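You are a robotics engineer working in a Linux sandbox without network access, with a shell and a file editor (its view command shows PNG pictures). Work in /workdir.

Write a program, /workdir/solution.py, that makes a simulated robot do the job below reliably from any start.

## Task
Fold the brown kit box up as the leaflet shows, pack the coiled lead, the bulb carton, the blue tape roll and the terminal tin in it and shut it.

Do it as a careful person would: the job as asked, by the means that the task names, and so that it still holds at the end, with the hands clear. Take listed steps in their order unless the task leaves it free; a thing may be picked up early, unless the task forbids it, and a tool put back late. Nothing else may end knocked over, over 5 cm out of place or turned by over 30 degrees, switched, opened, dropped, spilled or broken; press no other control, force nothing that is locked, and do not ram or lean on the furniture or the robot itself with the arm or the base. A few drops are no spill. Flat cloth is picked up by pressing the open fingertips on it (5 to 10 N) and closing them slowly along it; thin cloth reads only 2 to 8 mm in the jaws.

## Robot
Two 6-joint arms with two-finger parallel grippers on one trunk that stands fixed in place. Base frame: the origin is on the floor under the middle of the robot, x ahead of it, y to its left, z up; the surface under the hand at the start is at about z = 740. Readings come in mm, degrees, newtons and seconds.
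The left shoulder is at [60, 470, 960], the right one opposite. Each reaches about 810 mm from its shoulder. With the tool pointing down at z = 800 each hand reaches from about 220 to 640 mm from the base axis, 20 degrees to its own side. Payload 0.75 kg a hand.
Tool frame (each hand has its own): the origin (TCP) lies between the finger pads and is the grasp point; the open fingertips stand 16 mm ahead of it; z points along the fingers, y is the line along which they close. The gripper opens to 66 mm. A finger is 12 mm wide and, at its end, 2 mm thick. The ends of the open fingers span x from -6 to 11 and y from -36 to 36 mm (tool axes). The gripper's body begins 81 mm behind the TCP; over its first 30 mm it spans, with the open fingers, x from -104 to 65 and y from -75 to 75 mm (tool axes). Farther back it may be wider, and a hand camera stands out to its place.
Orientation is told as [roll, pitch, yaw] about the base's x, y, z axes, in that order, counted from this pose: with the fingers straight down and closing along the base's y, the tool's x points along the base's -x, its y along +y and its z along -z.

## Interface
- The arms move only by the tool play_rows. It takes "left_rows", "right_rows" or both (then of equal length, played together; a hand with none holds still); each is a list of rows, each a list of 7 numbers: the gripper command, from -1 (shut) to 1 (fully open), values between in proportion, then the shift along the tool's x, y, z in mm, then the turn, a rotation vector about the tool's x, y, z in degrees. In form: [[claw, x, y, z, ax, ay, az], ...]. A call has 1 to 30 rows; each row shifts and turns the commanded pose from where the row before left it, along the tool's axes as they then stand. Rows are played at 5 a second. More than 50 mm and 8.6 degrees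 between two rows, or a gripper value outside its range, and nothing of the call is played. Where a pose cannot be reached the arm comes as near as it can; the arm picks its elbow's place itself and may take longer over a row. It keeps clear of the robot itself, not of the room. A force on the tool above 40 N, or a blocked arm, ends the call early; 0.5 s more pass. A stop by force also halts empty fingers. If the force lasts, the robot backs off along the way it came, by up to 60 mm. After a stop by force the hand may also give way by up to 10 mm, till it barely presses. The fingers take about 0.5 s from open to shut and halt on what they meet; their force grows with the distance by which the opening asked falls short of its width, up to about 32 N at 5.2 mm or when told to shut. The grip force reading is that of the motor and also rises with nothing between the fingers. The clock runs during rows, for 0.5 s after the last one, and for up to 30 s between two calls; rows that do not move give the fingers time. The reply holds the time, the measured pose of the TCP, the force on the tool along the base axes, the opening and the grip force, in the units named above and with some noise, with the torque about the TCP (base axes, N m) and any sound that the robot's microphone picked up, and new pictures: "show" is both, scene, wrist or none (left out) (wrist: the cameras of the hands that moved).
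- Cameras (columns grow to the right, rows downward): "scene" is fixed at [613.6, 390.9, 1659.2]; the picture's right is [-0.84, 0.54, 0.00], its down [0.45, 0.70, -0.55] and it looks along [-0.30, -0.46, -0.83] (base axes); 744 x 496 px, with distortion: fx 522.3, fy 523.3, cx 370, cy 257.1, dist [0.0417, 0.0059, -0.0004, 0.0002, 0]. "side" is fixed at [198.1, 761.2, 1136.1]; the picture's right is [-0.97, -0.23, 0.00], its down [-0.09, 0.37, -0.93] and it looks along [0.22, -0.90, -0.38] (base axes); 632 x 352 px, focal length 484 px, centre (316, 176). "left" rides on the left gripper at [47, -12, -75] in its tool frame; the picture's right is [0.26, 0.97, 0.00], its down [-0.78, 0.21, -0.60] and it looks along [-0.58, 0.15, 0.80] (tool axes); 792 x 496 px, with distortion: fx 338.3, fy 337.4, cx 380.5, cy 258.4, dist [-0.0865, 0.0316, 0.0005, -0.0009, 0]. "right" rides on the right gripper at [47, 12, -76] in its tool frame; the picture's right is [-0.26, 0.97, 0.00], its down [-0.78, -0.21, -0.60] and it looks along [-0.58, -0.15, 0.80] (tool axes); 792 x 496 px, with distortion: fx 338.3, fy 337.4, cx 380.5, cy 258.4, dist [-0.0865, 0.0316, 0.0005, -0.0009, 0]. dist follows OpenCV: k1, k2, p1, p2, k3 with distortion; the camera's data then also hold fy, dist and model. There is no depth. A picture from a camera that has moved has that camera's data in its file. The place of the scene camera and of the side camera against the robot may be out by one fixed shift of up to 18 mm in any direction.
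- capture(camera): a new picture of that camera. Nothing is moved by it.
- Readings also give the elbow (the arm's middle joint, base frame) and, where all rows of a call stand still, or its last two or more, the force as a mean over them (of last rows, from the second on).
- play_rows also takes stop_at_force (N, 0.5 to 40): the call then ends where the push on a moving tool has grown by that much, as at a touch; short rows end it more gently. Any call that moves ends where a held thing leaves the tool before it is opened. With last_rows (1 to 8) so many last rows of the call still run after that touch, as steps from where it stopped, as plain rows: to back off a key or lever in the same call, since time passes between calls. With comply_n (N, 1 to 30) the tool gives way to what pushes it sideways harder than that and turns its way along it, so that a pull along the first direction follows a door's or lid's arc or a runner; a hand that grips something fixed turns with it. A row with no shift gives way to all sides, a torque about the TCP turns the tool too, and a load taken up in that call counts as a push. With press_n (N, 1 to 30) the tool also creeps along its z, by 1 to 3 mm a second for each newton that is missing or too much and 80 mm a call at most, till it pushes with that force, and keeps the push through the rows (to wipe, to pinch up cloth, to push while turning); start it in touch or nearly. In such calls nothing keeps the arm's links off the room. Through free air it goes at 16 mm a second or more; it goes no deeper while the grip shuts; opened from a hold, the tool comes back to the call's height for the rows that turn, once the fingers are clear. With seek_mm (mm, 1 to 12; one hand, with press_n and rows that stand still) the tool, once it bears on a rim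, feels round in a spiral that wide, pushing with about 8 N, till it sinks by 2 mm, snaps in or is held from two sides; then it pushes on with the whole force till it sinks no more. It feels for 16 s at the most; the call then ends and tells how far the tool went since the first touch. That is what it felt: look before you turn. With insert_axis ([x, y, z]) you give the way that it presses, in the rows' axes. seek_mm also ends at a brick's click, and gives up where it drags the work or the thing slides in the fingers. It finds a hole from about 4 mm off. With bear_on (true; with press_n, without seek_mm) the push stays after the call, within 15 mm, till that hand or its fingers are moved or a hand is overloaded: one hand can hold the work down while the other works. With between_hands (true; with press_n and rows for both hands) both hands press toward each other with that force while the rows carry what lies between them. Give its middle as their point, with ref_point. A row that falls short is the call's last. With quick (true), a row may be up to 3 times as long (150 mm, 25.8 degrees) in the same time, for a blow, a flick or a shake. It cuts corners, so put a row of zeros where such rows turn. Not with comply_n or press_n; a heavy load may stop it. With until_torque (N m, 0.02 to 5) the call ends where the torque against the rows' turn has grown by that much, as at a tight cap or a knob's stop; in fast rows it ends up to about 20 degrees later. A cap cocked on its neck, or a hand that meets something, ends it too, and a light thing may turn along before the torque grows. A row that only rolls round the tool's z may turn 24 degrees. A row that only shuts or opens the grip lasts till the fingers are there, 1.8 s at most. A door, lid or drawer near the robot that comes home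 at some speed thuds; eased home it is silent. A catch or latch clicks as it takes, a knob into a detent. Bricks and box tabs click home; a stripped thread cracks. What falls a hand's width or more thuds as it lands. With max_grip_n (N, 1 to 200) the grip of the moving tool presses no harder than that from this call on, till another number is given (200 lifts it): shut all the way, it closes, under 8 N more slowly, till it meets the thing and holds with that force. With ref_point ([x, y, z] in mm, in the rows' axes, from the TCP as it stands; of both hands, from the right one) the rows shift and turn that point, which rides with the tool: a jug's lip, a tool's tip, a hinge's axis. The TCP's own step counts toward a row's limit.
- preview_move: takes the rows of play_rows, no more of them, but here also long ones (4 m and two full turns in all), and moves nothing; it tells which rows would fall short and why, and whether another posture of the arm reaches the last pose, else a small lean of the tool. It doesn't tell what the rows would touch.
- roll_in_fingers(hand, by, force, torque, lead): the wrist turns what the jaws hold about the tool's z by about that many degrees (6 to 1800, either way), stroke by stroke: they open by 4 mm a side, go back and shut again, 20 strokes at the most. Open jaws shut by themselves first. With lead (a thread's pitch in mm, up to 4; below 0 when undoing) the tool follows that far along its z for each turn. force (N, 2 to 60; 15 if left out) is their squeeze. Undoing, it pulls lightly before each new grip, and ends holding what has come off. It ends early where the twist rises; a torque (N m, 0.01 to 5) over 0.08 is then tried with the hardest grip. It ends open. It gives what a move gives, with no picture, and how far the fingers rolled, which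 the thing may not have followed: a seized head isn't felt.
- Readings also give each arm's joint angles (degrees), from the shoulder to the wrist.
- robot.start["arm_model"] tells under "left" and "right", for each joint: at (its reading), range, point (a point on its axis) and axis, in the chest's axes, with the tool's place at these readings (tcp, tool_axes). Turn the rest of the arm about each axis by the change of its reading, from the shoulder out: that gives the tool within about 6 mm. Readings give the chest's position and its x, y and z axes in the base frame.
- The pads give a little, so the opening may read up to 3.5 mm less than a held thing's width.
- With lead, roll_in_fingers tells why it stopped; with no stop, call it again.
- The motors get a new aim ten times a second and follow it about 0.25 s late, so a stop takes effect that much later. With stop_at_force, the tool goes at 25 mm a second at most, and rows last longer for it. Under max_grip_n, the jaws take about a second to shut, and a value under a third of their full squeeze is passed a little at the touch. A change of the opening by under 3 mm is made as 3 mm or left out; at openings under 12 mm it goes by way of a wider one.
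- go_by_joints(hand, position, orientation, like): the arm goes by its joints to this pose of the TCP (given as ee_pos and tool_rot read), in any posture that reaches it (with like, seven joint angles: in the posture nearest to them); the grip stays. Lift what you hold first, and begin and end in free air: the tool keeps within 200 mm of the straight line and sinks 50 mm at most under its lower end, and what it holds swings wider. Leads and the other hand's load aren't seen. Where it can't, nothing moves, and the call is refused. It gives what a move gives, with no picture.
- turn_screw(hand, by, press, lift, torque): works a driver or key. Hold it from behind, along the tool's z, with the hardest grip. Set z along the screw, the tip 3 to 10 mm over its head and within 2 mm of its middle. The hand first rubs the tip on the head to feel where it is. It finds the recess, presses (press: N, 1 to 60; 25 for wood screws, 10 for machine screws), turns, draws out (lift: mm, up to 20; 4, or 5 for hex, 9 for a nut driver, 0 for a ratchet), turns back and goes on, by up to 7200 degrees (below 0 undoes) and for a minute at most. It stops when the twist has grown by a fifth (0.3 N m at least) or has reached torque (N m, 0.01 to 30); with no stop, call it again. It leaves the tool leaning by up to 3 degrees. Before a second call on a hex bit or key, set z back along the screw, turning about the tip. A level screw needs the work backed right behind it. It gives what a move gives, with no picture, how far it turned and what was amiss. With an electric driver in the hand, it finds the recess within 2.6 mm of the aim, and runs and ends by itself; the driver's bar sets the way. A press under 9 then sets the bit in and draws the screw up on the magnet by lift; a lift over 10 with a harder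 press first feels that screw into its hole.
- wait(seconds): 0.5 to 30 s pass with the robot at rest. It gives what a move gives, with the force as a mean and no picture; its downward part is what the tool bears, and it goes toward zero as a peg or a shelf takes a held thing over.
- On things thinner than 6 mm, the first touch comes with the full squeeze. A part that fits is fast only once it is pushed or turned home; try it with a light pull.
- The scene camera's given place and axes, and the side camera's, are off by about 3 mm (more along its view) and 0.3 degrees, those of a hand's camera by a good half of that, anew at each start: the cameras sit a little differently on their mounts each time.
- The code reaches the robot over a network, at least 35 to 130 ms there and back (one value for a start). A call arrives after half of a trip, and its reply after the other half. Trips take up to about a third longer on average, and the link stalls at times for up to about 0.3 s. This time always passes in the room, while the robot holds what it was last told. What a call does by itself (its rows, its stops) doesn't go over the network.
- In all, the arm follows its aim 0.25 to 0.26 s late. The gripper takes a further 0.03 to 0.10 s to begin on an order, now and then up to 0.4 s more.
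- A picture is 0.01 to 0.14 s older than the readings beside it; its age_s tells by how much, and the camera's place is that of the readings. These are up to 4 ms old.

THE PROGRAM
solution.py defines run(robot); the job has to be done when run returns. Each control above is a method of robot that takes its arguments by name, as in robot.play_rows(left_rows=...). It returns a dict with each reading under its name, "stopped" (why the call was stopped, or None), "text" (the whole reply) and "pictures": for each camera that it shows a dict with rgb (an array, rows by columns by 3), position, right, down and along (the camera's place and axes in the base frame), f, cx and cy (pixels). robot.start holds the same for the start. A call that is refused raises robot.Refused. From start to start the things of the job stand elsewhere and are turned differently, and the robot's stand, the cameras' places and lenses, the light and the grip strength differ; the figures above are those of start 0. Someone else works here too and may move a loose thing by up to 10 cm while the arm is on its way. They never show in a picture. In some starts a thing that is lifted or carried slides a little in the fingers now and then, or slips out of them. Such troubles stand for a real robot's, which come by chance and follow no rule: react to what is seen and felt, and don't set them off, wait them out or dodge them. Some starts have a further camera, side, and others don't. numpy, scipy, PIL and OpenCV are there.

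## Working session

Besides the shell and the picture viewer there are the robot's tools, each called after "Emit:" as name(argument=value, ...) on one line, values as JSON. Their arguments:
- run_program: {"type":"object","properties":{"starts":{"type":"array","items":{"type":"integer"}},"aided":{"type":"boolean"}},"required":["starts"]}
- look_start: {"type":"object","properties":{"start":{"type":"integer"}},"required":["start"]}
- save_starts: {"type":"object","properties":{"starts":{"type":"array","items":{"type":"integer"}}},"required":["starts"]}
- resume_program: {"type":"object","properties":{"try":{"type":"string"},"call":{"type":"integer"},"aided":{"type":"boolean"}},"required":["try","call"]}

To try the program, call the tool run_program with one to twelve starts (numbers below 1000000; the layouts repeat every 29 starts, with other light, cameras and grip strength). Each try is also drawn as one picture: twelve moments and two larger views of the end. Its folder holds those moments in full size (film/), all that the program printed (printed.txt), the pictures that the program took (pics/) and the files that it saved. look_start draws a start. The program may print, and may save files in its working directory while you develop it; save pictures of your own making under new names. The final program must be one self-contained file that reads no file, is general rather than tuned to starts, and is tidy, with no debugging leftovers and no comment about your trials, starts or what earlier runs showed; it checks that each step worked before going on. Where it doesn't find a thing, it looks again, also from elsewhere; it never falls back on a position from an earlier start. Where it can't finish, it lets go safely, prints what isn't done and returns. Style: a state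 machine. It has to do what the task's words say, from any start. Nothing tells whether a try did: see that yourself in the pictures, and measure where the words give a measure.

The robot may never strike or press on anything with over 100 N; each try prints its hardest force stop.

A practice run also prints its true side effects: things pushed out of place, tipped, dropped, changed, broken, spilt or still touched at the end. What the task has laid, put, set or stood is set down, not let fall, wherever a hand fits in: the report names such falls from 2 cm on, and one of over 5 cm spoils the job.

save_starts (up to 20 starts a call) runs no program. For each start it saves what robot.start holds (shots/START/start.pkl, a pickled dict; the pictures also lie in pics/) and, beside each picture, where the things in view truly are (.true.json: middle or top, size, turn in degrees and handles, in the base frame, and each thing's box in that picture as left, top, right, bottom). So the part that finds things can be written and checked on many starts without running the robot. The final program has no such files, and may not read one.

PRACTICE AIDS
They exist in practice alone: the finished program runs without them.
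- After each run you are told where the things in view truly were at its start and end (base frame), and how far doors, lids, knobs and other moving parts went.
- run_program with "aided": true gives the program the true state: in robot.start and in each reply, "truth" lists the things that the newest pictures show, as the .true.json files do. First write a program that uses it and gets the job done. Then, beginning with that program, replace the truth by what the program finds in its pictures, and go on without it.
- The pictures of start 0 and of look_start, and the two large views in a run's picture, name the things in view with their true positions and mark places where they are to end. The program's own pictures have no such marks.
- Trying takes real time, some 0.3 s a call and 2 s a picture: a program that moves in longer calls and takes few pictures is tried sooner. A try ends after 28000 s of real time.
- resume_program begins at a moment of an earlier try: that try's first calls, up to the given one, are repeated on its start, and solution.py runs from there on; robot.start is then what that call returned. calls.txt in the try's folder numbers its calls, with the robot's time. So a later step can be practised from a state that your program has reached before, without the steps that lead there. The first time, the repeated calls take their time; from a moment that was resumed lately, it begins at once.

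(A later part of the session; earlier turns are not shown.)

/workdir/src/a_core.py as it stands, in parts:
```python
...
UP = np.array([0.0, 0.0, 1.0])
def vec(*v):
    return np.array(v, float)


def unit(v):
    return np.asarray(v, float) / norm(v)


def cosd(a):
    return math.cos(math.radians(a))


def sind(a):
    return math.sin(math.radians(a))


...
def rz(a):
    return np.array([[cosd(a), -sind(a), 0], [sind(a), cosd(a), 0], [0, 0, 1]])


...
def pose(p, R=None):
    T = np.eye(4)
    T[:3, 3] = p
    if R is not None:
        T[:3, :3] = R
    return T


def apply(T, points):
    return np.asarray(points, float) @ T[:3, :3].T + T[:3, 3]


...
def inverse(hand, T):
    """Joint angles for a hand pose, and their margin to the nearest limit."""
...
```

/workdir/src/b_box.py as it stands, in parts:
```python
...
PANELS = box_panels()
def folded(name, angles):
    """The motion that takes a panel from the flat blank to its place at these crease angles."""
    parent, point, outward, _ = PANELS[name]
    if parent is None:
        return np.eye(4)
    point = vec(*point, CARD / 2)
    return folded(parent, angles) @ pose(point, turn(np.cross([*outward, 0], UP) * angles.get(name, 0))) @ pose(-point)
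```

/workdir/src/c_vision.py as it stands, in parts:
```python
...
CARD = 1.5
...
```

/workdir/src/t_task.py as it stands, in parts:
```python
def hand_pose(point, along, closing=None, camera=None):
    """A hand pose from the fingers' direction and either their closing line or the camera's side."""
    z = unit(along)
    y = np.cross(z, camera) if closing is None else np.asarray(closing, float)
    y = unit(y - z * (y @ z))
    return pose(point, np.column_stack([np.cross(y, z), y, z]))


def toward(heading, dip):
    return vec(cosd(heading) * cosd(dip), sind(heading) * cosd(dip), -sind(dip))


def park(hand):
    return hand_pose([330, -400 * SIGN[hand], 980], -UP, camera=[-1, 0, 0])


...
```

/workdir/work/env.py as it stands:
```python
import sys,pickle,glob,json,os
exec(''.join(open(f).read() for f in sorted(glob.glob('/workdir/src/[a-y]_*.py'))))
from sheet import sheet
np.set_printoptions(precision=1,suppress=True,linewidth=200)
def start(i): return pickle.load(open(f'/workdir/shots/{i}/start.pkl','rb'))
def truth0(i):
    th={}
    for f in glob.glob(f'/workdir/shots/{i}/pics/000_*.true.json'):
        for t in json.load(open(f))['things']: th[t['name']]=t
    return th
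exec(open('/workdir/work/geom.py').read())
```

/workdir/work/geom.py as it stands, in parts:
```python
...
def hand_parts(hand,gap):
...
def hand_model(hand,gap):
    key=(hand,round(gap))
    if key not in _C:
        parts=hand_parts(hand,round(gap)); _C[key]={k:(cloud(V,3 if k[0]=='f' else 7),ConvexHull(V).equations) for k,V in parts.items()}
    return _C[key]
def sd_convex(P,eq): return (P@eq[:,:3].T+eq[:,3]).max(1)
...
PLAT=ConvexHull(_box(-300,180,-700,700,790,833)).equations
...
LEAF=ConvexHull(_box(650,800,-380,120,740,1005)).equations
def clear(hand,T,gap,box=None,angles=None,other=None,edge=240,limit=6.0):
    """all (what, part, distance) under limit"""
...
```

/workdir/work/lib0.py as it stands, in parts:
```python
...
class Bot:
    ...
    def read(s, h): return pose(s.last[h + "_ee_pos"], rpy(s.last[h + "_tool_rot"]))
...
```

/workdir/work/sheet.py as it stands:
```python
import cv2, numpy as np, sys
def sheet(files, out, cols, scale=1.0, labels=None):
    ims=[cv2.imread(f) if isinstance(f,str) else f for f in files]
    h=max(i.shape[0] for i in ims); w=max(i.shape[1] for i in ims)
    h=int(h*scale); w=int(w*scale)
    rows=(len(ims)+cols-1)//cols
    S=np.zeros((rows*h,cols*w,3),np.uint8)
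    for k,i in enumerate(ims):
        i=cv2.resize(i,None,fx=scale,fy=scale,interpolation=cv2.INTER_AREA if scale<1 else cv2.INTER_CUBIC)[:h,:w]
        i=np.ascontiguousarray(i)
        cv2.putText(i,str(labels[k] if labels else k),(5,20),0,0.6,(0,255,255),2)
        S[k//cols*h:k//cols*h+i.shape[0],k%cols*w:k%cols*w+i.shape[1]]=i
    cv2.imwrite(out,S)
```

```bash
cd /workdir; for f in 9 10 11 12 13; do echo "--- e$f"; cat work/e$f.py; done; cat runs/017_start5/dev.txt | cut -c1-220 | tail -40; cat shots/5/pics/000_scene.true.json | head -c 5000
```

```text
--- e9
def run(robot):
    rig, d = begin(robot); box = d["box"]; L, R = rig.arm["left"], rig.arm["right"]
    def spot(h, p, z):
        P = apply(box, [*p, z]); hd = atand(*(P - shoulder(h))[1::-1])
        return hand_pose(P, toward(hd, 75), camera=-toward(hd, 0))
    pts = {"left": (-30, -110), "right": (-30, 130)}
    rig.move(gaps={"left": 30, "right": 30}, **{h: [spot(h, p, 100), spot(h, p, 8)] for h, p in pts.items()}); rig.settle("left", "right")
    rig.move(speed=3, **{h: spot(h, p, 1.5) for h, p in pts.items()})
    for a in (L, R): a.push = vec(0, 0, -5)
    rig.move(**{h: rig.arm[h].aim for h in HANDS}); show(rig, "press", box=box)
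    rig.move(speed=8, **{h: shifted(rig.arm[h].aim, -128, 0, 0) for h in HANDS}); show(rig, "drag", "scene", box=box)
    for a in (L, R): a.push = vec(0, 0, 0)
    rig.move(speed=10, **{h: shifted(rig.arm[h].aim, 0, 0, 60) for h in HANDS}); show(rig, "up", "scene", box=box)
    box = true_box(rig)
    def low(x, y, z, dip=30, gap=40, hd=-80):
        T = hand_pose(apply(box, [x, y, z]), toward(hd, dip), camera=toward(hd - 90, 0))
        return T @ pose([0, math.copysign(gap / 2, T[2, 1]), 0])
    def P(z): return hand_pose(apply(box, [76, 60, z]), toward(130, 65), camera=toward(220, 0))
    rig.move(gaps={"left": 40, "right": 0}, left=[low(-115, -190, 80), low(-115, -165, 10)], right=[P(60), P(8)]); rig.settle("left", "right")
    show(rig, "ready", "left", "side", box=box)
    checkpoint(rig, "ready", box=box)
    for z in (2, 0, -2, -4, -6):
        rig.move(speed=2, right=P(z)); show(rig, f"z{z}", "left", "side", box=box)
    checkpoint(rig, "up", box=box)
    finish(rig)
--- e10
def run(robot):
    rig, d = begin(robot); box = d["box"]; L, R = rig.arm["left"], rig.arm["right"]
    def P(z): return hand_pose(apply(box, [103, 60, z]), toward(135, 60), camera=toward(225, 0))
    rig.move(right=P(8)); rig.settle("right")
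    for z in (2, 0, -2, -4, -6):
        rig.move(speed=2, right=P(z)); show(rig, f"z{z}", "left", "side", box=box)
    checkpoint(rig, "up", box=box)
    finish(rig)
--- e11
def run(robot):
    rig, d = begin(robot); box = d["box"]; L, R = rig.arm["left"], rig.arm["right"]
    v = rig.picture("right"); on = v.on_hand @ R.mount
    target = vec(380, 90, 930)
    eye = vec(380, -130, 930)
    z = unit(target - eye); z = rx(12) @ z; x = vec(-1, 0, 0); y = np.cross(z, x)
    C = pose(eye, np.column_stack([x, y, z])) @ pose([0, 0, 0], rz(180))
    rig.move(right=C @ inv(on))
    out = []
    for yaw, gap in ((-90, 66), (-90, 0), (0, 66), (0, 0), (90, 66)):
        rig.move(gaps={"left": gap}, left=hand_pose([380, 90, 850], -UP, camera=-toward(yaw, 0))); rig.grip("left", gap)
        v = rig.picture("right"); out.append((v.rgb, v.pose, v.focal, v.centre, v.dist, L.at, gap))
    pickle.dump(out, open("hand.pkl", "wb"))
--- e12
def run(robot):
    rig, d = begin(robot); L, R = rig.arm["left"], rig.arm["right"]
    t = rig.robot.th["brown kit box"]; box = true_box(rig)
    tilted = pose(t["centre"], rz(t["yaw"]) @ ry(t["tilt"])) @ pose([0, 0, -0.75])
    S, E = ("side", -1), ("ear", -1, -1)
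    def G(back=0, dip=0): return hand_pose(vec(-114, -116, 0.75) - back * toward(60, dip), toward(60, dip), camera=toward(-30, 0))
    log(inverse("left", tilted @ G(0, 10)))
    rig.move(left=[shifted(L.aim, 30, 30, 20), tilted @ G(45, 12)]); rig.settle("left")
    rig.move(speed=8, left=tilted @ G(0, 12)); show(rig, "around", "left", box=box)
    rig.grip("left", 0); show(rig, "pinch", "left", box=box)
    rig.move(speed=10, right=shifted(R.aim, 0, 0, 80)); show(rig, "alone", "left", "side", box=box)
    box = shifted(box, 70, 0, 0)
    rig.move(speed=6, left=shifted(L.aim, 70, 0, 0)); show(rig, "pulled", "left", "side", box=box)
    def H(z): return hand_pose(apply(box, [-20, 10, z]), toward(90, 55), closing=[1, 0, 0])
    rig.move(gaps={"right": 50}, right=[H(100), H(45)])
    rig.move(speed=5, left=box @ folded(E, {S: 25, E: 10}) @ G(), right=H(2)); R.push = vec(0, 0, -8); rig.move(right=H(1.5))
    show(rig, "held", "left", "side", box=box)
    checkpoint(rig, "held", box=box)
    prev = 25
    for a in (45, 70, 90, 110, 130):
        rig.move(speed=8, left=[box @ folded(E, {S: b, E: 10}) @ G() for b in np.linspace(prev, a, 5)]); show(rig, f"fold{a}", "left", box=box)
        rig.grip("left", 66); show(rig, f"free{a}", "left", box=box)
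        rig.grip("left", 0); prev = a
    finish(rig)
--- e13
def run(robot):
    rig, d = begin(robot); L, R = rig.arm["left"], rig.arm["right"]; box = d["box"]
    S, E = ("side", -1), ("ear", -1, -1)
    def G(back=0, dip=0): return hand_pose(vec(-114, -116, 0.75) - back * toward(60, dip), toward(60, dip), camera=toward(-30, 0))
    rig.move(speed=8, left=[box @ folded(E, {S: b, E: 10}) @ G() for b in np.linspace(25, 90, 7)]); show(rig, "fold90", box=box)
    rig.grip("left", 66); rig.move(left=L.aim @ pose([0, 0, -60])); show(rig, "free90")
    def H(z): return hand_pose(apply(box, [20, 35, z]), toward(90, 55), closing=[1, 0, 0])
    R.push = vec(0, 0, 0); rig.move(right=shifted(R.aim, 0, 0, 20)); rig.move(gaps={"right": 20}, right=[H(20), H(2)]); R.push = vec(0, 0, -12); rig.move(right=H(1.5))
    def W(a, r=44, y=-45, gap=30):
        p = apply(box @ folded(S, {S: a}), [-86.25 - r, y, -0.5])
        if a < 90: p = apply(box @ folded(S, {S: a}), [-137.8, y, 0]) - UP * 8
        T = hand_pose(p, box[:3, :3] @ toward(90, 55), camera=[0, 1, 0])
        return T @ pose([0, -math.copysign(gap / 2, T[0, 1]), 0])
    rig.move(gaps={"left": 30}, left=[shifted(L.aim, 0, 0, 60), shifted(W(35), 8, 0, 60), shifted(W(35), 8, 0, 10)]); show(rig, "ready", "left", box=box)
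    rig.move(gaps={"left": 66}, left=shifted(W(35, gap=66), 8, 0, 0))
    prev = 35
    for a, hold in ((90, 0), (90, 10), (120, 0), (150, 0), (150, 0), (150, 10), (178, 0), (178, 20)):
        rig.move(speed=10, left=[W(b, gap=66) for b in np.linspace(prev, a, 12)]); show(rig, f"fold{a}", "left", box=box)
        if hold: rig.robot.wait(seconds=hold); show(rig, "held")
        prev = max(30, a - 125)
        rig.move(speed=10, left=[W(b, gap=66) for b in np.linspace(a, prev, 12)]); show(rig, f"free{a}", "left")
    for k in range(3): rig.robot.wait(seconds=20); show(rig, "later")
    finish(rig)
[93] fold90: box [380.0, 10.0, 741.0] -175.0 tilt 0 | LS=90 RS=1 LFE=8 RFE=0 LBE=1 RBE=1 FW=0 WT=0
       L at [ -79.9 -116.7   28.9] miss [ 0.5 -1.2  0.4] F [ 7.3 -4.  -7.7] w 1.5 R at [-21.4   6.3   4.9] miss [-1.4 -3.7  3.4] F [ 0.2 -1.  10. ] w 50.0
[95] free90: box [380.0, 10.0, 741.0] -175.0 tilt 0 | LS=44 RS=1 LFE=0 RFE=0 LBE=1 RBE=1 FW=0 WT=0
[100] ready: box [379.0, 9.0, 741.0] -175.0 tilt 0 | LS=44 RS=1 LFE=0 RFE=0? LBE=1 RBE=1 FW=0 WT=0 BW=0 LID=-0
       L at [-116.7  -50.6   27.1] miss [ 5.3 -5.2 -4.1] F [-4.7  3.3  2.6] w 30.0 R at [17.8 29.1  5. ] miss [-2.2 -5.9  3.5] F [ 0.2 -0.3 17.2] w 19.8
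[103] fold90: box [379.0, 9.0, 741.0] -175.0 tilt 0 | LS=85 RS=1 LFE=0 RFE=0? LBE=1 RBE=1 FW=0 WT=0 BW=0 LID=-0
       L at [-57.3 -52.7  41.4] miss [-2.8 -6.  -2.1] F [10.7 -7.  -5. ] w 66.0 R at [17.9 29.1  5.1] miss [-2.1 -5.9  3.6] F [-0.1 -0.3 17.5] w 19.8
[105] free90: box [379.0, 9.0, 741.0] -175.0 tilt 0 | LS=45 RS=1 LFE=0 RFE=0? LBE=1 RBE=1 FW=0 WT=0 BW=0 LID=-0
[107] fold90: box [379.0, 9.0, 741.0] -175.0 tilt 0 | LS=83 RS=1 LFE=0 RFE=0? LBE=1 RBE=1 FW=0 WT=0 BW=0 LID=-0
       L at [-59.1 -51.8  40.6] miss [-4.6 -5.1 -2.9] F [10.7 -6.3 -5.5] w 66.0 R at [17.9 29.1  5.1] miss [-2.1 -5.9  3.6] F [ 0.1 -0.1 16.5] w 19.8
[108] held: box [379.0, 9.0, 741.0] -175.0 tilt 0 | LS=84 RS=1 LFE=0 RFE=0? LBE=1 RBE=1 FW=0 WT=0 BW=0 LID=-0
[110] free90: box [378.0, 9.0, 741.0] -175.0 tilt 0 | LS=46 RS=1 LFE=0 RFE=0? LBE=1 RBE=1 FW=0 WT=0 BW=0 LID=-0
[112] fold120: box [378.0, 9.0, 741.0] -175.0 tilt 0 | LS=104 RS=1 LFE=0 RFE=0 LBE=1 RBE=1 WT=0 BW=0 LID=-0?
       L at [-41.1 -53.2  41.3] miss [-8.7 -6.5  3.1] F [ 9.6 -5.4 -3.3] w 66.0 R at [18.  29.   5.1] miss [-2.  -6.   3.6] F [ 0.5 -0.5 17.1] w 20.0
[114] free120: box [378.0, 9.0, 741.0] -175.0 tilt 0 | LS=52 RS=1 LFE=0 RFE=0? LBE=1 RBE=1 WT=0 BW=0 LID=-0
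[116] fold150: box [378.0, 9.0, 741.0] -175.0 tilt 0 | LS=136 RS=1 LFE=-0 RFE=0 LBE=-0 RBE=1 WT=0 BW=0 LID=-0?
       L at [-24.6 -51.3  27.8] miss [-8.8 -4.6  5.1] F [2.  0.8 6. ] w 66.0 R at [18.1 28.9  5. ] miss [-1.9 -6.1  3.5] F [-0.9 -0.9 15.6] w 20.0
[118] free150: box [378.0, 9.0, 741.0] -175.0 tilt 0 | LS=70 RS=1 LFE=-1 RFE=0? LBE=-1 RBE=1 WT=0 BW=0 LID=-0
[120] fold150: box [378.0, 9.0, 741.0] -175.0 tilt 0 | LS=137 RS=1 LFE=-2 RFE=0 LBE=-2 RBE=1 WT=0 BW=0 LID=-0?
       L at [-22.9 -50.4  28.2] miss [-7.1 -3.7  5.6] F [ 2.8 -1.3  6.9] w 66.0 R at [18.1 28.9  5. ] miss [-1.9 -6.1  3.5] F [ 0.9 -0.5 15.9] w 20.0
[122] free150: box [378.0, 9.0, 741.0] -175.0 tilt 0 | LS=74 RS=1 LFE=-1 RFE=0? LBE=-1 RBE=1 WT=0 BW=0 LID=-0
[124] fold150: box [378.0, 9.0, 741.0] -175.0 tilt 0 | LS=137 RS=1 LFE=-2 RFE=0 LBE=-2 RBE=1 WT=0 BW=0 LID=-0?
       L at [-22.6 -50.9  28.5] miss [-6.7 -4.2  5.9] F [ 3.2 -1.   6.5] w 66.0 R at [18.1 28.9  5. ] miss [-1.9 -6.1  3.5] F [-0.1 -0.6 16. ] w 20.0
[125] held: box [378.0, 9.0, 741.0] -175.0 tilt 0 | LS=140 RS=1 LFE=-8 LBE=-8 RBE=1 WT=0 BW=0 LID=-0?
[127] free150: box [378.0, 9.0, 741.0] -175.0 tilt 0 | LS=83 RS=1 LFE=-1 LBE=-1 RBE=1 WT=0 BW=0 LID=-0
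[129] fold178: box [378.0, 9.0, 741.0] -175.0 tilt 0 | LS=144 RS=1 LFE=-16 LBE=-16 RBE=1 WT=0 BW=0 LID=-0?
       L at [-26.2 -48.8  18.9] miss [-16.9  -2.1  16.6] F [ 3.1  1.6 15.9] w 66.0 R at [18.1 28.9  5. ] miss [-1.9 -6.1  3.5] F [-0.2 -0.3 15.8] w 19.8
[131] free178: box [378.0, 9.0, 741.0] -175.0 tilt 0 | LS=84 RS=1 LFE=-6 LBE=-6 RBE=1 FW=0 WT=0 BW=0 LID=-0
[133] fold178: box [378.0, 9.0, 741.0] -175.0 tilt 0 | LS=144 RS=1 LFE=-18 RFE=0 LBE=-18 RBE=1 FW=0 WT=0 BW=0 LID=-0?
       L at [-25.6 -49.2  18.6] miss [-16.3  -2.5  16.3] F [ 3.5  1.5 14.8] w 66.0 R at [18.4 28.7  5. ] miss [-1.6 -6.3  3.5] F [-0.2  1.4 15.9] w 19.8
[134] held: box [377.0, 9.0, 741.0] -175.0 tilt 0 | LS=154 RS=1 LFE=-51 RFE=0 LBE=-51 RBE=1 WT=0 BW=0 LID=-0?
[136] free178: box [377.0, 9.0, 741.0] -174.0 tilt 0 | LS=91 RS=1 LFE=-25 RFE=0? LBE=-25 RBE=1 FW=0 WT=0 BW=0 LID=-0
[137] later: box [377.0, 9.0, 741.0] -174.0 tilt 0 | LS=91 RS=1 LFE=-25 RFE=0? LBE=-25 RBE=1 FW=0 WT=0 BW=0 LID=-0
[138] later: box [377.0, 9.0, 741.0] -174.0 tilt 0 | LS=91 RS=1 LFE=-25 RFE=0? LBE=-25 RBE=1 FW=0 WT=0 BW=0 LID=-0
[139] later: box [377.0, 9.0, 741.0] -174.0 tilt 0 | LS=91 RS=1 LFE=-25 RFE=0? LBE=-25 RBE=1 FW=0 WT=0 BW=0 LID=-0
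{"time_s": 0.0, "things": [{"name": "brown kit box", "centre": [413.0, 9.0, 741.0], "size": [172.0, 171.0, 2.0], "yaw": 179.0, "tilt": 0, "foot_top_z": [740.0, 742.0], "box": [223, 230, 359, 337]}, {"name": "coiled lead", "centre": [277.0, 240.0, 750.0], "size": [57.0, 54.0, 21.0], "yaw": 178.0, "tilt": 0, "foot_top_z": [740.0, 761.0], "box": [266, 405, 304, 444]}, {"name": "brown kit box inside", "top": [413.0, 8.0, 742.0], "size": [146.0, 136.0], "yaw": 179.0}, {"name": "bulb carton", "centre": [526.0, 295.0, 754.0], "size": [60.0, 30.0, 28.0], "yaw": -119.0, "tilt": 0, "foot_top_z": [740.0, 768.0]}, {"name": "blue tape roll", "centre": [604.0, 184.0, 749.0], "size": [54.0, 54.0, 19.0], "yaw": 116.0, "tilt": 0, "foot_top_z": [740.0, 759.0], "box": [122, 293, 157, 327]}, {"name": "terminal tin", "centre": [328.0, -432.0, 750.0], "size": [48.0, 48.0, 21.0], "yaw": 172.0, "tilt": 0, "foot_top_z": [740.0, 761.0], "box": [424, 133, 447, 154]}, {"name": "brown kit box right back ear", "centre": [299.0, -101.0, 741.0], "handles": [[303.0, -123.0, 741.0]], "moves": "turns", "axis": [-1.0, 0.02, 0.0], "pivot": [299.0, -72.0, 741.0], "now": 0.0, "shut_open": [90.0, 0.0], "box": [359, 244, 392, 276]}, {"name": "brown kit box back wall", "centre": [411.0, -103.0, 741.0], "moves": "turns", "axis": [-1.0, 0.02, 0.0], "pivot": [412.0, -77.0, 741.0], "now": -0.0, "shut_open": [90.0, 0.0], "box": [279, 212, 372, 264]}, {"name": "brown kit box inner wall", "centre": [416.0, 179.0, 741.0], "handles": [[416.0, 197.0, 741.0]], "moves": "turns", "axis": [1.0, -0.02, 0.0], "pivot": [415.0, 153.0, 741.0], "now": -0.0, "shut_open": [90.0, 0.0], "box": [196, 321, 286, 390]}, {"name": "brown kit box right side", "centre": [300.0, 11.0, 741.0], "moves": "turns", "axis": [0.02, 1.0, 0.0], "pivot":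 [327.0, 10.0, 741.0], "now": -0.0, "shut_open": [90.0, 0.0], "box": [308, 265, 383, 349]}, {"name": "brown kit box right lid wing", "centre": [306.0, -212.0, 741.0], "handles": [[290.0, -224.0, 741.0]], "moves": "turns", "axis": [0.02, 1.0, 0.0], "pivot": [327.0, -209.0, 741.0], "now": 0.0, "shut_open": [90.0, 0.0], "box": [372, 191, 423, 243]}, {"name": "brown kit box wall top", "centre": [415.0, 150.0, 741.0], "moves": "turns", "axis": [1.0, -0.02, 0.0], "pivot": [415.0, 147.0, 741.0], "now": -0.0, "shut_open": [90.0, 0.0], "box": [203, 319, 288, 365]}, {"name": "brown kit box lid", "centre": [409.0, -210.0, 741.0], "moves": "turns", "axis": [-1.0, 0.02, 0.0], "pivot": [411.0, -129.0, 741.0], "now": 0.0, "shut_open": [90.0, 0.0], "box": [296, 165, 409, 243]}, {"name": "brown kit box front wall", "centre": [415.0, 121.0, 741.0], "moves": "turns", "axis": [1.0, -0.02, 0.0], "pivot": [414.0, 95.0, 741.0], "now": -0.0, "shut_open": [90.0, 0.0], "box": [203, 296, 308, 363]}, {"name": "brown kit box left front ear", "centre": [527.0, 119.0, 741.0], "handles": [[517.0, 142.0, 741.0]], "moves": "turns", "axis": [1.0, -0.02, 0.0], "pivot": [527.0, 90.0, 741.0], "now": -0.0, "shut_open": [90.0, 0.0], "box": [183, 283, 223, 320]}, {"name": "brown kit box left back ear", "centre": [524.0, -104.0, 741.0], "handles": [[513.0, -126.0, 741.0]], "moves": "turns", "axis": [-1.0, 0.02, 0.0], "pivot": [525.0, -76.0, 741.0], "now": 0.0, "shut_open": [90.0, 0.0], "box": [257, 204, 294, 230]}]}
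```

View /workdir/start0/pics/000_scene.png

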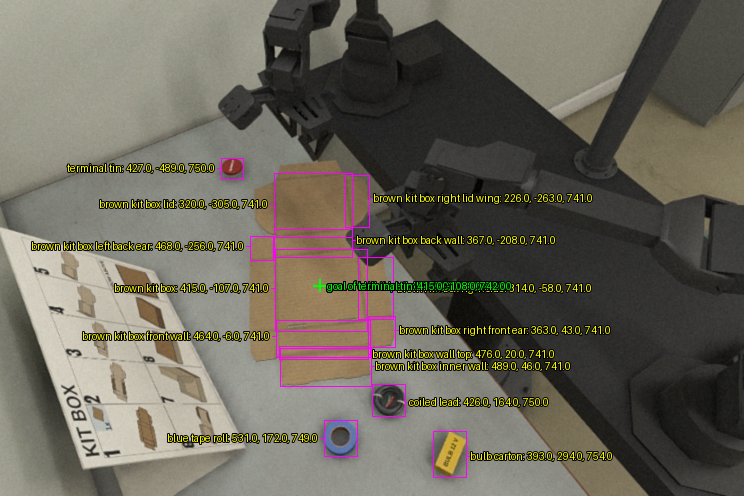

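```bash
cd /workdir/work; cat >> geom.py <<'EOF'
def hp(point,heading,dip,roll=0):
    """hand pose: roll 0 = camera underneath"""
    return hand_pose(point,toward(heading,dip),camera=toward(heading,dip+90))@pose([0,0,0],rz(roll))
def check(hand,path,gap,box=None,angs=None,other=None,limit=4,skip=()):
    m=[inverse(hand,T) for T in path]; worst={}
    for i,T in enumerate(path):
        for w,k,d in clear(hand,T,gap,box if angs else None,angs[i] if angs else None,other,limit=limit):
            if k[0]=='f' and w in skip: continue
            worst[f'{k}~{w}']=min(float(d),worst.get(f'{k}~{w}',99))
    Q=np.array([q for q,_ in m])
    return round(float(min(x for _,x in m)),1),round(float(abs(np.diff(Q,axis=0)).max()),0) if len(Q)>1 else 0,worst,Q
EOF
cat > t.py <<'EOF'
from env import *
for bx,by in ((385,0),(400,0)):
  box=pose([bx,by,740],rz(180))
  for s in (-1,1):
    S,E=("side",s),("ear",s,-1)
    for inw in (15,30,45):
      for cam in (1,-1):
        hd=90+s*inw
        G=hand_pose([s*120,-118,0.75],toward(hd,0),camera=cam*toward(hd+s*90,0))
        A=[{S:a,E:0} for a in np.arange(40,141,10)]
        path=[box@folded(E,a)@G for a in A]
        r=check('left',path,1.5,box,A,skip=(E,))
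        air=[box@pose([0,0,60])@folded(E,{S:a})@G for a in (0,20)]
        r2=check('left',air,66)
        print(bx,s,inw,cam,r[:3],'q5',r[3][:,4].min().round(),'| air',r2[0],r2[2])
EOF
python3 t.py
```

```text
385 -1 15 1 (0.1, 346.0, {'f+1~table': -1.9, 'rail~table': -19.9, 'cam~table': -18.6, 'f-1~inner': -1.9, 'f-1~table': -1.9, 'rail~inner': 0.6}) q5 66.0 | air -0.7 {'f+1~table': -0.2, 'rail~table': -14.2}
385 -1 15 -1 (2.9, 14.0, {'f-1~table': -7.5, 'rail~table': -20.0, 'dummy~table': -20.0, 'body~table': -4.4, 'f+1~inner': -6.1, 'f+1~table': -7.5}) q5 66.0 | air 0.7 {'f-1~table': -0.2, 'rail~table': -14.2}
385 -1 30 1 (-0.1, 341.0, {'rail~table': -15.1, 'cam~table': -1.2, 'rail~inner': -3.5}) q5 48.0 | air -17.8 {'f+1~table': -0.2, 'rail~table': -14.2}
385 -1 30 -1 (0.6, 18.0, {'rail~table': -19.9, 'dummy~table': -19.8, 'f+1~inner': 2.2, 'rail~inner': -3.5}) q5 49.0 | air -13.3 {'f-1~table': -0.2, 'rail~table': -14.2}
385 -1 45 1 (-10.0, 329.0, {'rail~table': -1.8, 'rail~inner': -1.4}) q5 30.0 | air -23.6 {'f+1~table': -0.2, 'rail~table': -14.2, 'dummy~leaf': -2.0}
385 -1 45 -1 (-7.4, 30.0, {'rail~table': -9.6, 'rail~inner': -3.0}) q5 30.0 | air -23.0 {'f-1~table': -0.2, 'rail~table': -14.2}
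385 1 15 1 (-0.4, 347.0, {'f-1~table': -1.9, 'rail~table': -19.9, 'cam~table': -18.6, 'dummy~plat': -12.9, 'body~plat': -2.3, 'f+1~inner': -1.8, 'f+1~table': -1.9, 'rail~inner': 0.6}) q5 72.0 | air 16.9 {'f-1~table': -0.2, 'rail~table': -14.2, 'dummy~plat': -20.4, 'body~plat': -18.3}
385 1 15 -1 (16.4, 13.0, {'f+1~table': -7.5, 'rail~table': -20.0, 'dummy~table': -20.0, 'body~table': -4.4, 'f-1~inner': -5.6, 'f-1~table': -7.5}) q5 73.0 | air 17.2 {'f+1~table': -0.2, 'rail~table': -14.2, 'cam~plat': -2.4, 'body~plat': 1.4}
385 1 30 1 (-3.3, 343.0, {'rail~plat': -6.4, 'cam~table': -1.2, 'dummy~plat': -12.8, 'body~plat': -13.7, 'rail~table': -15.1, 'rail~inner': -3.5}) q5 53.0 | air -4.2 {'f-1~table': -0.2, 'rail~plat': -8.9, 'dummy~plat': -21.0, 'body~plat': -20.0}
385 1 30 -1 (9.7, 16.0, {'dummy~table': -19.8, 'body~plat': -13.6, 'rail~plat': 0.9, 'rail~table': -19.9, 'f-1~inner': 2.1, 'rail~inner': -3.5}) q5 53.0 | air -3.3 {'f+1~table': -0.2, 'rail~table': -8.7, 'cam~plat': -20.5, 'body~plat': -20.4, 'rail~plat': 2.7}
385 1 45 1 (-2.2, 347.0, {'rail~plat': -18.0, 'dummy~plat': -12.6, 'body~plat': -13.7, 'rail~table': -1.8, 'rail~inner': -1.5}) q5 31.0 | air 17.1 {'f-1~table': 2.0, 'rail~plat': -20.5, 'dummy~plat': -21.1, 'body~plat': -20.4, 'f-1~plat': -3.1}
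385 1 45 -1 (-3.8, 347.0, {'rail~plat': -10.1, 'body~plat': -13.7, 'rail~table': -9.6, 'rail~inner': -3.0}) q5 32.0 | air 16.9 {'f+1~table': -0.2, 'rail~plat': -14.6, 'cam~plat': -20.5, 'body~plat': -20.4, 'f+1~plat': 1.2}
400 -1 15 1 (0.5, 346.0, {'f+1~table': -1.9, 'rail~table': -19.9, 'cam~table': -18.6, 'f-1~inner': -1.9, 'f-1~table': -1.9, 'rail~inner': 0.6}) q5 66.0 | air -3.5 {'f+1~table': -0.2, 'rail~table': -14.2}
400 -1 15 -1 (0.7, 14.0, {'f-1~table': -7.5, 'rail~table': -20.0, 'dummy~table': -20.0, 'body~table': -4.4, 'f+1~inner': -6.1, 'f+1~table': -7.5}) q5 66.0 | air -1.9 {'f-1~table': -0.2, 'rail~table': -14.2}
400 -1 30 1 (-3.6, 341.0, {'rail~table': -15.1, 'cam~table': -1.2, 'rail~inner': -3.5}) q5 48.0 | air -23.7 {'f+1~table': -0.2, 'rail~table': -14.2}
400 -1 30 -1 (-2.7, 19.0, {'rail~table': -19.9, 'dummy~table': -19.8, 'f+1~inner': 2.2, 'rail~inner': -3.5}) q5 49.0 | air -23.9 {'f-1~table': -0.2, 'rail~table': -14.2}
400 -1 45 1 (-17.9, 329.0, {'rail~table': -1.8, 'dummy~leaf': 2.9, 'rail~inner': -1.4}) q5 29.0 | air -30.6 {'f+1~table': -0.2, 'rail~table': -14.2, 'dummy~leaf': -2.0}
400 -1 45 -1 (-18.3, 31.0, {'rail~table': -9.6, 'rail~inner': -3.0}) q5 30.0 | air -27.1 {'f-1~table': -0.2, 'rail~table': -14.2}
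400 1 15 1 (1.2, 347.0, {'f-1~table': -1.9, 'rail~table': -19.9, 'cam~table': -18.6, 'dummy~plat': -6.1, 'f+1~inner': -1.8, 'f+1~table': -1.9, 'rail~inner': 0.6}) q5 71.0 | air 17.5 {'f-1~table': -0.2, 'rail~table': -14.2, 'dummy~plat': -20.4, 'body~plat': -3.6}
400 1 15 -1 (15.9, 13.0, {'f+1~table': -7.5, 'rail~table': -20.0, 'dummy~table': -20.0, 'body~table': -4.4, 'f-1~inner': -5.6, 'f-1~table': -7.5}) q5 72.0 | air 17.7 {'f+1~table': -0.2, 'rail~table': -14.2}
400 1 30 1 (-4.5, 343.0, {'cam~table': -1.2, 'dummy~plat': -6.1, 'body~plat': -6.6, 'rail~plat': 3.9, 'rail~table': -15.1, 'rail~inner': -3.5}) q5 52.0 | air -1.9 {'f-1~table': -0.2, 'rail~table': -9.0, 'dummy~plat': -21.0, 'body~plat': -20.0, 'rail~plat': 1.6}
400 1 30 -1 (12.7, 17.0, {'rail~table': -19.9, 'dummy~table': -19.8, 'body~plat': -5.9, 'f-1~inner': 2.1, 'rail~inner': -3.5}) q5 53.0 | air 0.5 {'f+1~table': -0.2, 'rail~table': -14.2, 'cam~plat': -7.8, 'body~plat': -20.4}
400 1 45 1 (-4.5, 350.0, {'rail~plat': -9.6, 'dummy~plat': -6.2, 'body~plat': -6.8, 'rail~table': -1.8, 'rail~inner': -1.5}) q5 31.0 | air 17.3 {'f-1~table': -0.2, 'rail~plat': -13.1, 'dummy~plat': -21.0, 'body~plat': -20.4}
400 1 45 -1 (-3.0, 351.0, {'body~plat': -6.8, 'rail~plat': -0.9, 'rail~table': -9.6, 'rail~inner': -3.0}) q5 32.0 | air 15.5 {'f+1~table': -0.2, 'rail~table': -0.4, 'cam~plat': -20.5, 'body~plat': -20.4, 'rail~plat': -3.1}
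```

```bash
cd /workdir; cat > src/d_hands.py <<'EOF'


# ---------------------------------------------------------------- hand poses

def hand_pose(point, along, closing=None, camera=None):
    """A hand pose from the fingers' direction and either their closing line or the camera's side."""
    z = unit(along)
    y = np.cross(z, camera) if closing is None else np.asarray(closing, float)
    y = unit(y - z * (y @ z))
    return pose(point, np.column_stack([np.cross(y, z), y, z]))


def toward(heading, dip):
    return vec(cosd(heading) * cosd(dip), sind(heading) * cosd(dip), -sind(dip))


def aimed(point, heading, dip, roll=0.0):
    """A hand pose; with no roll the fingers close level and the camera is underneath."""
    return hand_pose(point, toward(heading, dip), camera=toward(heading, dip + 90)) @ pose([0, 0, 0], rz(roll))


def by_lower_finger(T, gap):
    """The hand pose that puts the end of its lower finger where T is."""
    return T @ pose([0, math.copysign(gap / 2, T[2, 1]), 0])


def behind(name, angle, radius, along, R):
    """The pose (box frame) at which the lower finger bears on a panel's outer face or on its edge."""
    _, crease, outward, outline = PANELS[name]
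    outward = vec(*outward, 0)
    depth = ((np.array(outline) - crease) @ outward[:2]).max()
    u, n = outward * cosd(angle) + UP * sind(angle), UP * cosd(angle) - outward * sind(angle)
    side = -math.copysign(1, R[2, 1])
    finger = np.array([(x + dx * s, side * (y + dy * s), -s) for s in range(80)
                       for x, dx in ((-6, -0.37), (4, 0.26)) for y, dy in ((0, 0), (1.5, 0.43))]) @ R.T
    clear = (finger @ n)[radius + finger @ u <= depth].max() + CARD / 2
    return pose(vec(*crease, CARD / 2) + np.abs(outward[[1, 0, 2]]) * along + radius * u - clear * n, R)
EOF
python3 - <<'EOF'
s=open('/workdir/src/t_task.py').read()
i=s.index('def park')
open('/workdir/src/t_task.py','w').write('\n\n'+s[i:])
EOF
cd work; cat > t.py <<'EOF'
from env import *
import itertools
def path(name,R,along,r,top):
    A=[a for a in np.arange(10,top+1,10) if behind(name,a,r,along,R)[2,3]>0]
    return A,[by_lower_finger(behind(name,a,r,along,R),66) for a in A]
def tryit(hand,bx,by,name,along,r,top,hds,base={}):
    box=pose([bx,by,740],rz(180))
    for hd,dip,roll in itertools.product(hds,(35,45),(90,-90)):
        R=aimed([0,0,0],hd,dip,roll)[:3,:3]
        A,P=path(name,R,along,r,top)
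        P=[P[0]@pose([0,0,0])@np.eye(4)]+P; P[0]=pose(-35*toward(hd,0))@P[0]; A=[A[0]]+A
        m=min(inverse(hand,box@T)[1] for T in P)
        if m<2: print(name,bx,by,hd,dip,roll,'unreach',round(m)); continue
        res=check(hand,[box@T for T in P],66,box,[{**base,name:a} for a in A],skip=(name,'table','base','lid'))
        print(name,bx,by,hd,dip,roll,'a0',A[0],res[:3],'q5',res[3][:,4].min().round())
tryit('left',315,0,("side",-1),-30,34,140,(45,55))
tryit('left',410,0,("side",1),-30,34,140,(125,135),{("side",-1):83})
EOF
python3 t.py
```

```text
('side', -1) 315 0 45 35 90 unreach -5
('side', -1) 315 0 45 35 -90 unreach -9
('side', -1) 315 0 45 45 90 a0 40 (2.1, 4.0, {}) q5 72.0
('side', -1) 315 0 45 45 -90 unreach -3
('side', -1) 315 0 55 35 90 a0 40 (6.4, 4.0, {}) q5 68.0
('side', -1) 315 0 55 35 -90 a0 30 (3.4, 4.0, {}) q5 69.0
('side', -1) 315 0 55 45 90 a0 40 (8.9, 4.0, {}) q5 63.0
('side', -1) 315 0 55 45 -90 a0 40 (8.2, 4.0, {}) q5 63.0
('side', 1) 410 0 125 35 90 unreach 1
('side', 1) 410 0 125 35 -90 unreach -1
('side', 1) 410 0 125 45 90 a0 40 (4.6, 8.0, {'rail~plat': -4.2, 'dummy~plat': -0.4}) q5 8.0
('side', 1) 410 0 125 45 -90 a0 40 (4.4, 8.0, {}) q5 7.0
('side', 1) 410 0 135 35 90 a0 30 (23.6, 7.0, {'rail~plat': -12.5, 'dummy~plat': -15.8, 'body~plat': -10.9}) q5 27.0
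('side', 1) 410 0 135 35 -90 a0 30 (23.5, 7.0, {'rail~plat': -3.7, 'cam~plat': -3.2, 'body~plat': -5.9}) q5 27.0
('side', 1) 410 0 135 45 90 a0 30 (9.7, 8.0, {'rail~plat': -14.7, 'dummy~plat': -6.6, 'body~plat': -0.2}) q5 13.0
('side', 1) 410 0 135 45 -90 a0 40 (9.2, 8.0, {'rail~plat': -7.9}) q5 12.0
```

```bash
cd /workdir/work; cat >> geom.py <<'EOF'
def room(hand,T,gap,edge=240):
    d=(99,'')
    for k,(P,eq) in hand_model(hand,gap).items():
        W=apply(T,P[::3])
        for n,e in (('plat',PLAT),('leaf',LEAF)): d=min(d,(round(float(sd_convex(W,e).min())),k+'~'+n))
        if k[0]!='f': d=min(d,(round(float(apply(T,hand_parts(hand,gap)[k])[:,2].min()-740)),k+'~table'))
    return d
def score(hand,path,gap):
    m=[inverse(hand,T) for T in path]; Q=np.array([q for q,_ in m])
    mg=min(x for _,x in m); jump=abs(np.diff(Q,axis=0)).max() if len(Q)>1 else 0
    if mg<0 or jump>60: return -99,''
    r=min(room(hand,T,gap) for T in path)
    return min(mg,Q[:,4].min()-8,r[0]),f'reach {mg:.0f} q4 {Q[:,3].min():.0f}..{Q[:,3].max():.0f} q5 {Q[:,4].min():.0f} q6 {Q[:,5].min():.0f}..{Q[:,5].max():.0f} room {r}'
EOF
cat > t.py <<'EOF'
from env import *
import itertools
def tryit(hand,bxs,bys,name,along,r,top,hds,n=6):
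    out=[]
    for bx,by,hd,dip,roll in itertools.product(bxs,bys,hds,(32,38,45,55),(90,-90)):
        box=pose([bx,by,740],rz(180)); R=aimed([0,0,0],hd,dip,roll)[:3,:3]
        A=[a for a in np.arange(10,top+1,5) if behind(name,a,r,along,R)[2,3]>0]
        P=[by_lower_finger(behind(name,a,r,along,R),66) for a in (A[0],90,top)]
        P=[pose(-35*toward(hd,0))@P[0]]+P
        s,t=score(hand,[box@T for T in P],66)
        out.append((round(s),bx,by,hd,dip,roll,int(A[0]),t))
    print(name,hand)
    for o in sorted(out,reverse=True)[:n]: print('  ',*o)
tryit('left',(315,),(0,40),("side",-1),-30,34,145,(45,55,65))
tryit('left',(400,420),(0,-50),("side",1),-30,34,145,(115,125,135),10)
tryit('right',(385,),(0,60),("wing",-1),235,28,160,(-45,-55,-65))
tryit('right',(385,410),(0,60),("wing",1),235,28,160,(-115,-125,-135),10)
tryit('right',(385,),(0,60),"flap",0,28,165,(-90,-110))
tryit('left',(385,),(0,-50),"front",0,88,100,(90,110))
EOF
python3 t.py
```

```text
('side', -1) left
   17 315 40 65 55 -90 40 reach 17 q4 41..46 q5 51 q6 -15..-11 room (50, 'rail~table')
   17 315 40 65 45 90 45 reach 17 q4 52..59 q5 53 q6 152..158 room (37, 'rail~table')
   17 315 40 65 45 -90 40 reach 17 q4 52..59 q5 54 q6 -27..-21 room (37, 'rail~table')
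   16 315 40 65 38 90 45 reach 16 q4 59..67 q5 58 q6 145..151 room (27, 'rail~table')
   14 315 40 65 38 -90 35 reach 14 q4 59..66 q5 58 q6 -34..-28 room (22, 'rail~table')
   14 315 40 55 55 -90 35 reach 14 q4 38..42 q5 58 q6 -19..-16 room (49, 'rail~table')
('side', 1) left
   5 420 -50 125 38 -90 35 reach 10 q4 -165..-152 q5 13 q6 -110..-102 room (5, 'cam~plat')
   4 420 0 135 38 -90 30 reach 18 q4 -147..-140 q5 21 q6 -117..-107 room (4, 'body~plat')
   4 420 -50 135 38 -90 30 reach 15 q4 -130..-122 q5 18 q6 -133..-118 room (4, 'body~plat')
   3 420 0 115 38 -90 45 reach 3 q4 149..172 q5 20 q6 -87..-69 room (13, 'cam~plat')
   3 420 -50 135 55 -90 35 reach 3 q4 -62..-27 q5 16 q6 129..172 room (5, 'rail~plat')
   2 420 -50 125 32 -90 35 reach 5 q4 -170..-159 q5 23 q6 -102..-96 room (2, 'cam~plat')
   1 420 0 115 45 -90 45 reach 5 q4 122..170 q5 9 q6 -84..-42 room (17, 'cam~plat')
   1 420 0 115 32 -90 40 reach 1 q4 156..174 q5 30 q6 -88..-77 room (8, 'cam~plat')
   1 420 -50 125 55 90 35 reach 6 q4 -57..-9 q5 9 q6 -77..-23 room (1, 'dummy~plat')
   0 420 0 135 45 -90 35 reach 8 q4 -130..-114 q5 11 q6 -143..-120 room (0, 'rail~plat')
('wing', -1) right
   22 385 0 -65 55 -90 50 reach 22 q4 37..43 q5 58 q6 147..152 room (52, 'cam~leaf')
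   18 385 0 -55 55 -90 45 reach 18 q4 33..38 q5 64 q6 142..146 room (36, 'body~leaf')
   17 385 0 -65 45 -90 45 reach 17 q4 45..50 q5 65 q6 139..145 room (34, 'rail~table')
   16 385 60 -65 55 -90 50 reach 16 q4 38..43 q5 57 q6 154..159 room (52, 'cam~leaf')
   15 385 60 -65 45 -90 45 reach 15 q4 47..53 q5 63 q6 145..151 room (34, 'rail~table')
   14 385 60 -55 55 -90 45 reach 14 q4 35..39 q5 64 q6 149..153 room (36, 'body~leaf')
('wing', 1) right
   16 410 60 -115 45 90 45 reach 22 q4 131..153 q5 26 q6 -84..-65 room (16, 'cam~plat')
   16 410 0 -115 45 90 45 reach 23 q4 123..143 q5 32 q6 -87..-67 room (16, 'cam~plat')
   13 410 60 -115 38 90 45 reach 20 q4 139..155 q5 38 q6 -89..-75 room (13, 'cam~plat')
   13 410 0 -115 38 90 45 reach 21 q4 129..144 q5 43 q6 -93..-77 room (13, 'cam~plat')
   12 410 0 -125 45 90 40 reach 14 q4 143..161 q5 30 q6 -89..-76 room (12, 'cam~plat')
   10 410 60 -115 32 90 45 reach 20 q4 142..155 q5 48 q6 -92..-81 room (10, 'cam~plat')
   10 410 0 -115 55 90 50 reach 15 q4 101..131 q5 18 q6 -71..-42 room (25, 'cam~plat')
   10 410 0 -115 32 90 45 reach 20 q4 131..143 q5 52 q6 -98..-83 room (10, 'cam~plat')
   10 385 0 -115 55 90 50 reach 15 q4 111..141 q5 18 q6 -78..-50 room (10, 'cam~plat')
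   7 410 0 -125 38 90 40 reach 14 q4 148..161 q5 43 q6 -93..-83 room (7, 'cam~plat')
flap right
   35 385 0 -90 45 90 20 reach 40 q4 64..74 q5 46 q6 -57..-49 room (35, 'rail~table')
   35 385 0 -90 45 -90 20 reach 41 q4 64..75 q5 46 q6 122..129 room (35, 'rail~table')
   34 385 60 -90 45 90 20 reach 39 q4 72..79 q5 42 q6 -55..-45 room (35, 'rail~table')
   34 385 60 -90 45 -90 20 reach 39 q4 73..81 q5 42 q6 124..134 room (35, 'rail~table')
   30 385 0 -90 55 90 25 reach 35 q4 57..63 q5 38 q6 -46..-35 room (52, 'rail~table')
   30 385 0 -90 55 -90 25 reach 31 q4 57..64 q5 38 q6 133..144 room (52, 'rail~table')Traceback (most recent call last):
  File "/workdir/work/t.py", line 19, in <module>
    tryit('left',(385,),(0,-50),"front",0,88,100,(90,110))
    ~~~~~^^^^^^^^^^^^^^^^^^^^^^^^^^^^^^^^^^^^^^^^^^^^^^^^^
  File "/workdir/work/t.py", line 7, in tryit
    A=[a for a in np.arange(10,top+1,5) if behind(name,a,r,along,R)[2,3]>0]
                                           ~~~~~~^^^^^^^^^^^^^^^^^^
  File "<string>", line 482, in behind
    return umr_maximum(a, axis, None, out, keepdims, initial, where)
ValueError: zero-size array to reduction operation maximum which has no identity
```

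```bash
cd /workdir/work; python3 - <<'EOF'
s=open('t.py').read()
s=s[:s.index("tryit('left',(315,)")].replace("(32,38,45,55)","(38,44,50)")
s+='''
tryit('left',(420,435,450),(0,-40),("side",1),-30,36,145,(135,150,165),12)
tryit('right',(410,435),(0,60),("wing",1),235,30,160,(-125,-140,-160),8)
tryit('right',(385,410,435),(0,60),("wing",-1),235,30,160,(-45,-55),8)
'''
open('t.py','w').write(s)
EOF
python3 t.py
```

```text
('side', 1) left
   10 450 0 135 38 -90 30 reach 15 q4 -152..-144 q5 18 q6 -116..-106 room (21, 'body~plat')
   10 435 0 135 38 -90 30 reach 16 q4 -149..-141 q5 19 q6 -116..-107 room (10, 'rail~plat')
   9 450 0 150 44 -90 25 reach 17 q4 -103..-89 q5 21 q6 -158..-134 room (9, 'rail~plat')
   9 450 0 150 38 -90 20 reach 23 q4 -114..-108 q5 26 q6 -137..-122 room (9, 'body~plat')
   9 450 -40 150 38 -90 20 reach 23 q4 -105..-96 q5 26 q6 -149..-131 room (9, 'body~plat')
   8 435 -40 135 38 -90 30 reach 13 q4 -134..-127 q5 16 q6 -130..-116 room (10, 'rail~plat')
   7 450 -40 135 38 -90 30 reach 12 q4 -137..-128 q5 15 q6 -130..-115 room (21, 'body~plat')
   5 450 0 150 50 90 25 reach 18 q4 -84..-62 q5 21 q6 -6..26 room (5, 'rail~plat')
   5 450 -40 150 50 90 25 reach 22 q4 -72..-52 q5 25 q6 -15..14 room (5, 'rail~plat')
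   4 450 -40 150 44 -90 25 reach 4 q4 -91..-77 q5 23 q6 -171..-146 room (9, 'rail~plat')
   3 450 0 165 38 -90 15 reach 28 q4 -89..-85 q5 37 q6 -147..-133 room (3, 'body~plat')
   3 450 -40 165 38 -90 15 reach 19 q4 -82..-78 q5 39 q6 -156..-141 room (3, 'body~plat')
('wing', 1) right
   21 435 0 -125 44 90 40 reach 21 q4 137..154 q5 29 q6 -87..-71 room (35, 'body~plat')
   19 435 0 -125 38 90 35 reach 19 q4 142..156 q5 40 q6 -92..-79 room (23, 'rail~table')
   13 410 0 -125 50 90 40 reach 16 q4 135..159 q5 21 q6 -86..-66 room (17, 'cam~plat')
   13 410 0 -125 44 90 40 reach 14 q4 143..161 q5 31 q6 -89..-76 room (13, 'cam~plat')
   12 435 0 -125 50 90 40 reach 17 q4 126..151 q5 20 q6 -82..-59 room (40, 'cam~plat')
   9 435 60 -125 44 90 40 reach 9 q4 147..166 q5 24 q6 -86..-72 room (35, 'body~plat')
   7 435 60 -125 38 90 35 reach 7 q4 153..168 q5 34 q6 -89..-79 room (23, 'rail~table')
   6 435 60 -125 50 90 40 reach 11 q4 133..164 q5 14 q6 -83..-57 room (40, 'cam~plat')
('wing', -1) right
   15 385 0 -55 50 -90 40 reach 15 q4 37..42 q5 68 q6 139..144 room (25, 'body~leaf')
   13 385 0 -55 44 -90 40 reach 13 q4 41..45 q5 72 q6 136..142 room (16, 'body~leaf')
   12 385 60 -55 50 -90 40 reach 12 q4 39..43 q5 67 q6 146..151 room (25, 'body~leaf')
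   10 385 60 -55 44 -90 40 reach 10 q4 43..48 q5 71 q6 142..148 room (16, 'body~leaf')
   9 385 0 -55 38 -90 35 reach 9 q4 45..49 q5 77 q6 133..141 room (11, 'body~leaf')
   5 385 60 -45 50 -90 35 reach 6 q4 35..39 q5 74 q6 142..147 room (5, 'body~leaf')
   5 385 60 -55 38 -90 35 reach 6 q4 48..52 q5 75 q6 139..147 room (5, 'body~leaf')
   5 385 0 -45 50 -90 35 reach 10 q4 33..37 q5 74 q6 135..140 room (5, 'body~leaf')
```

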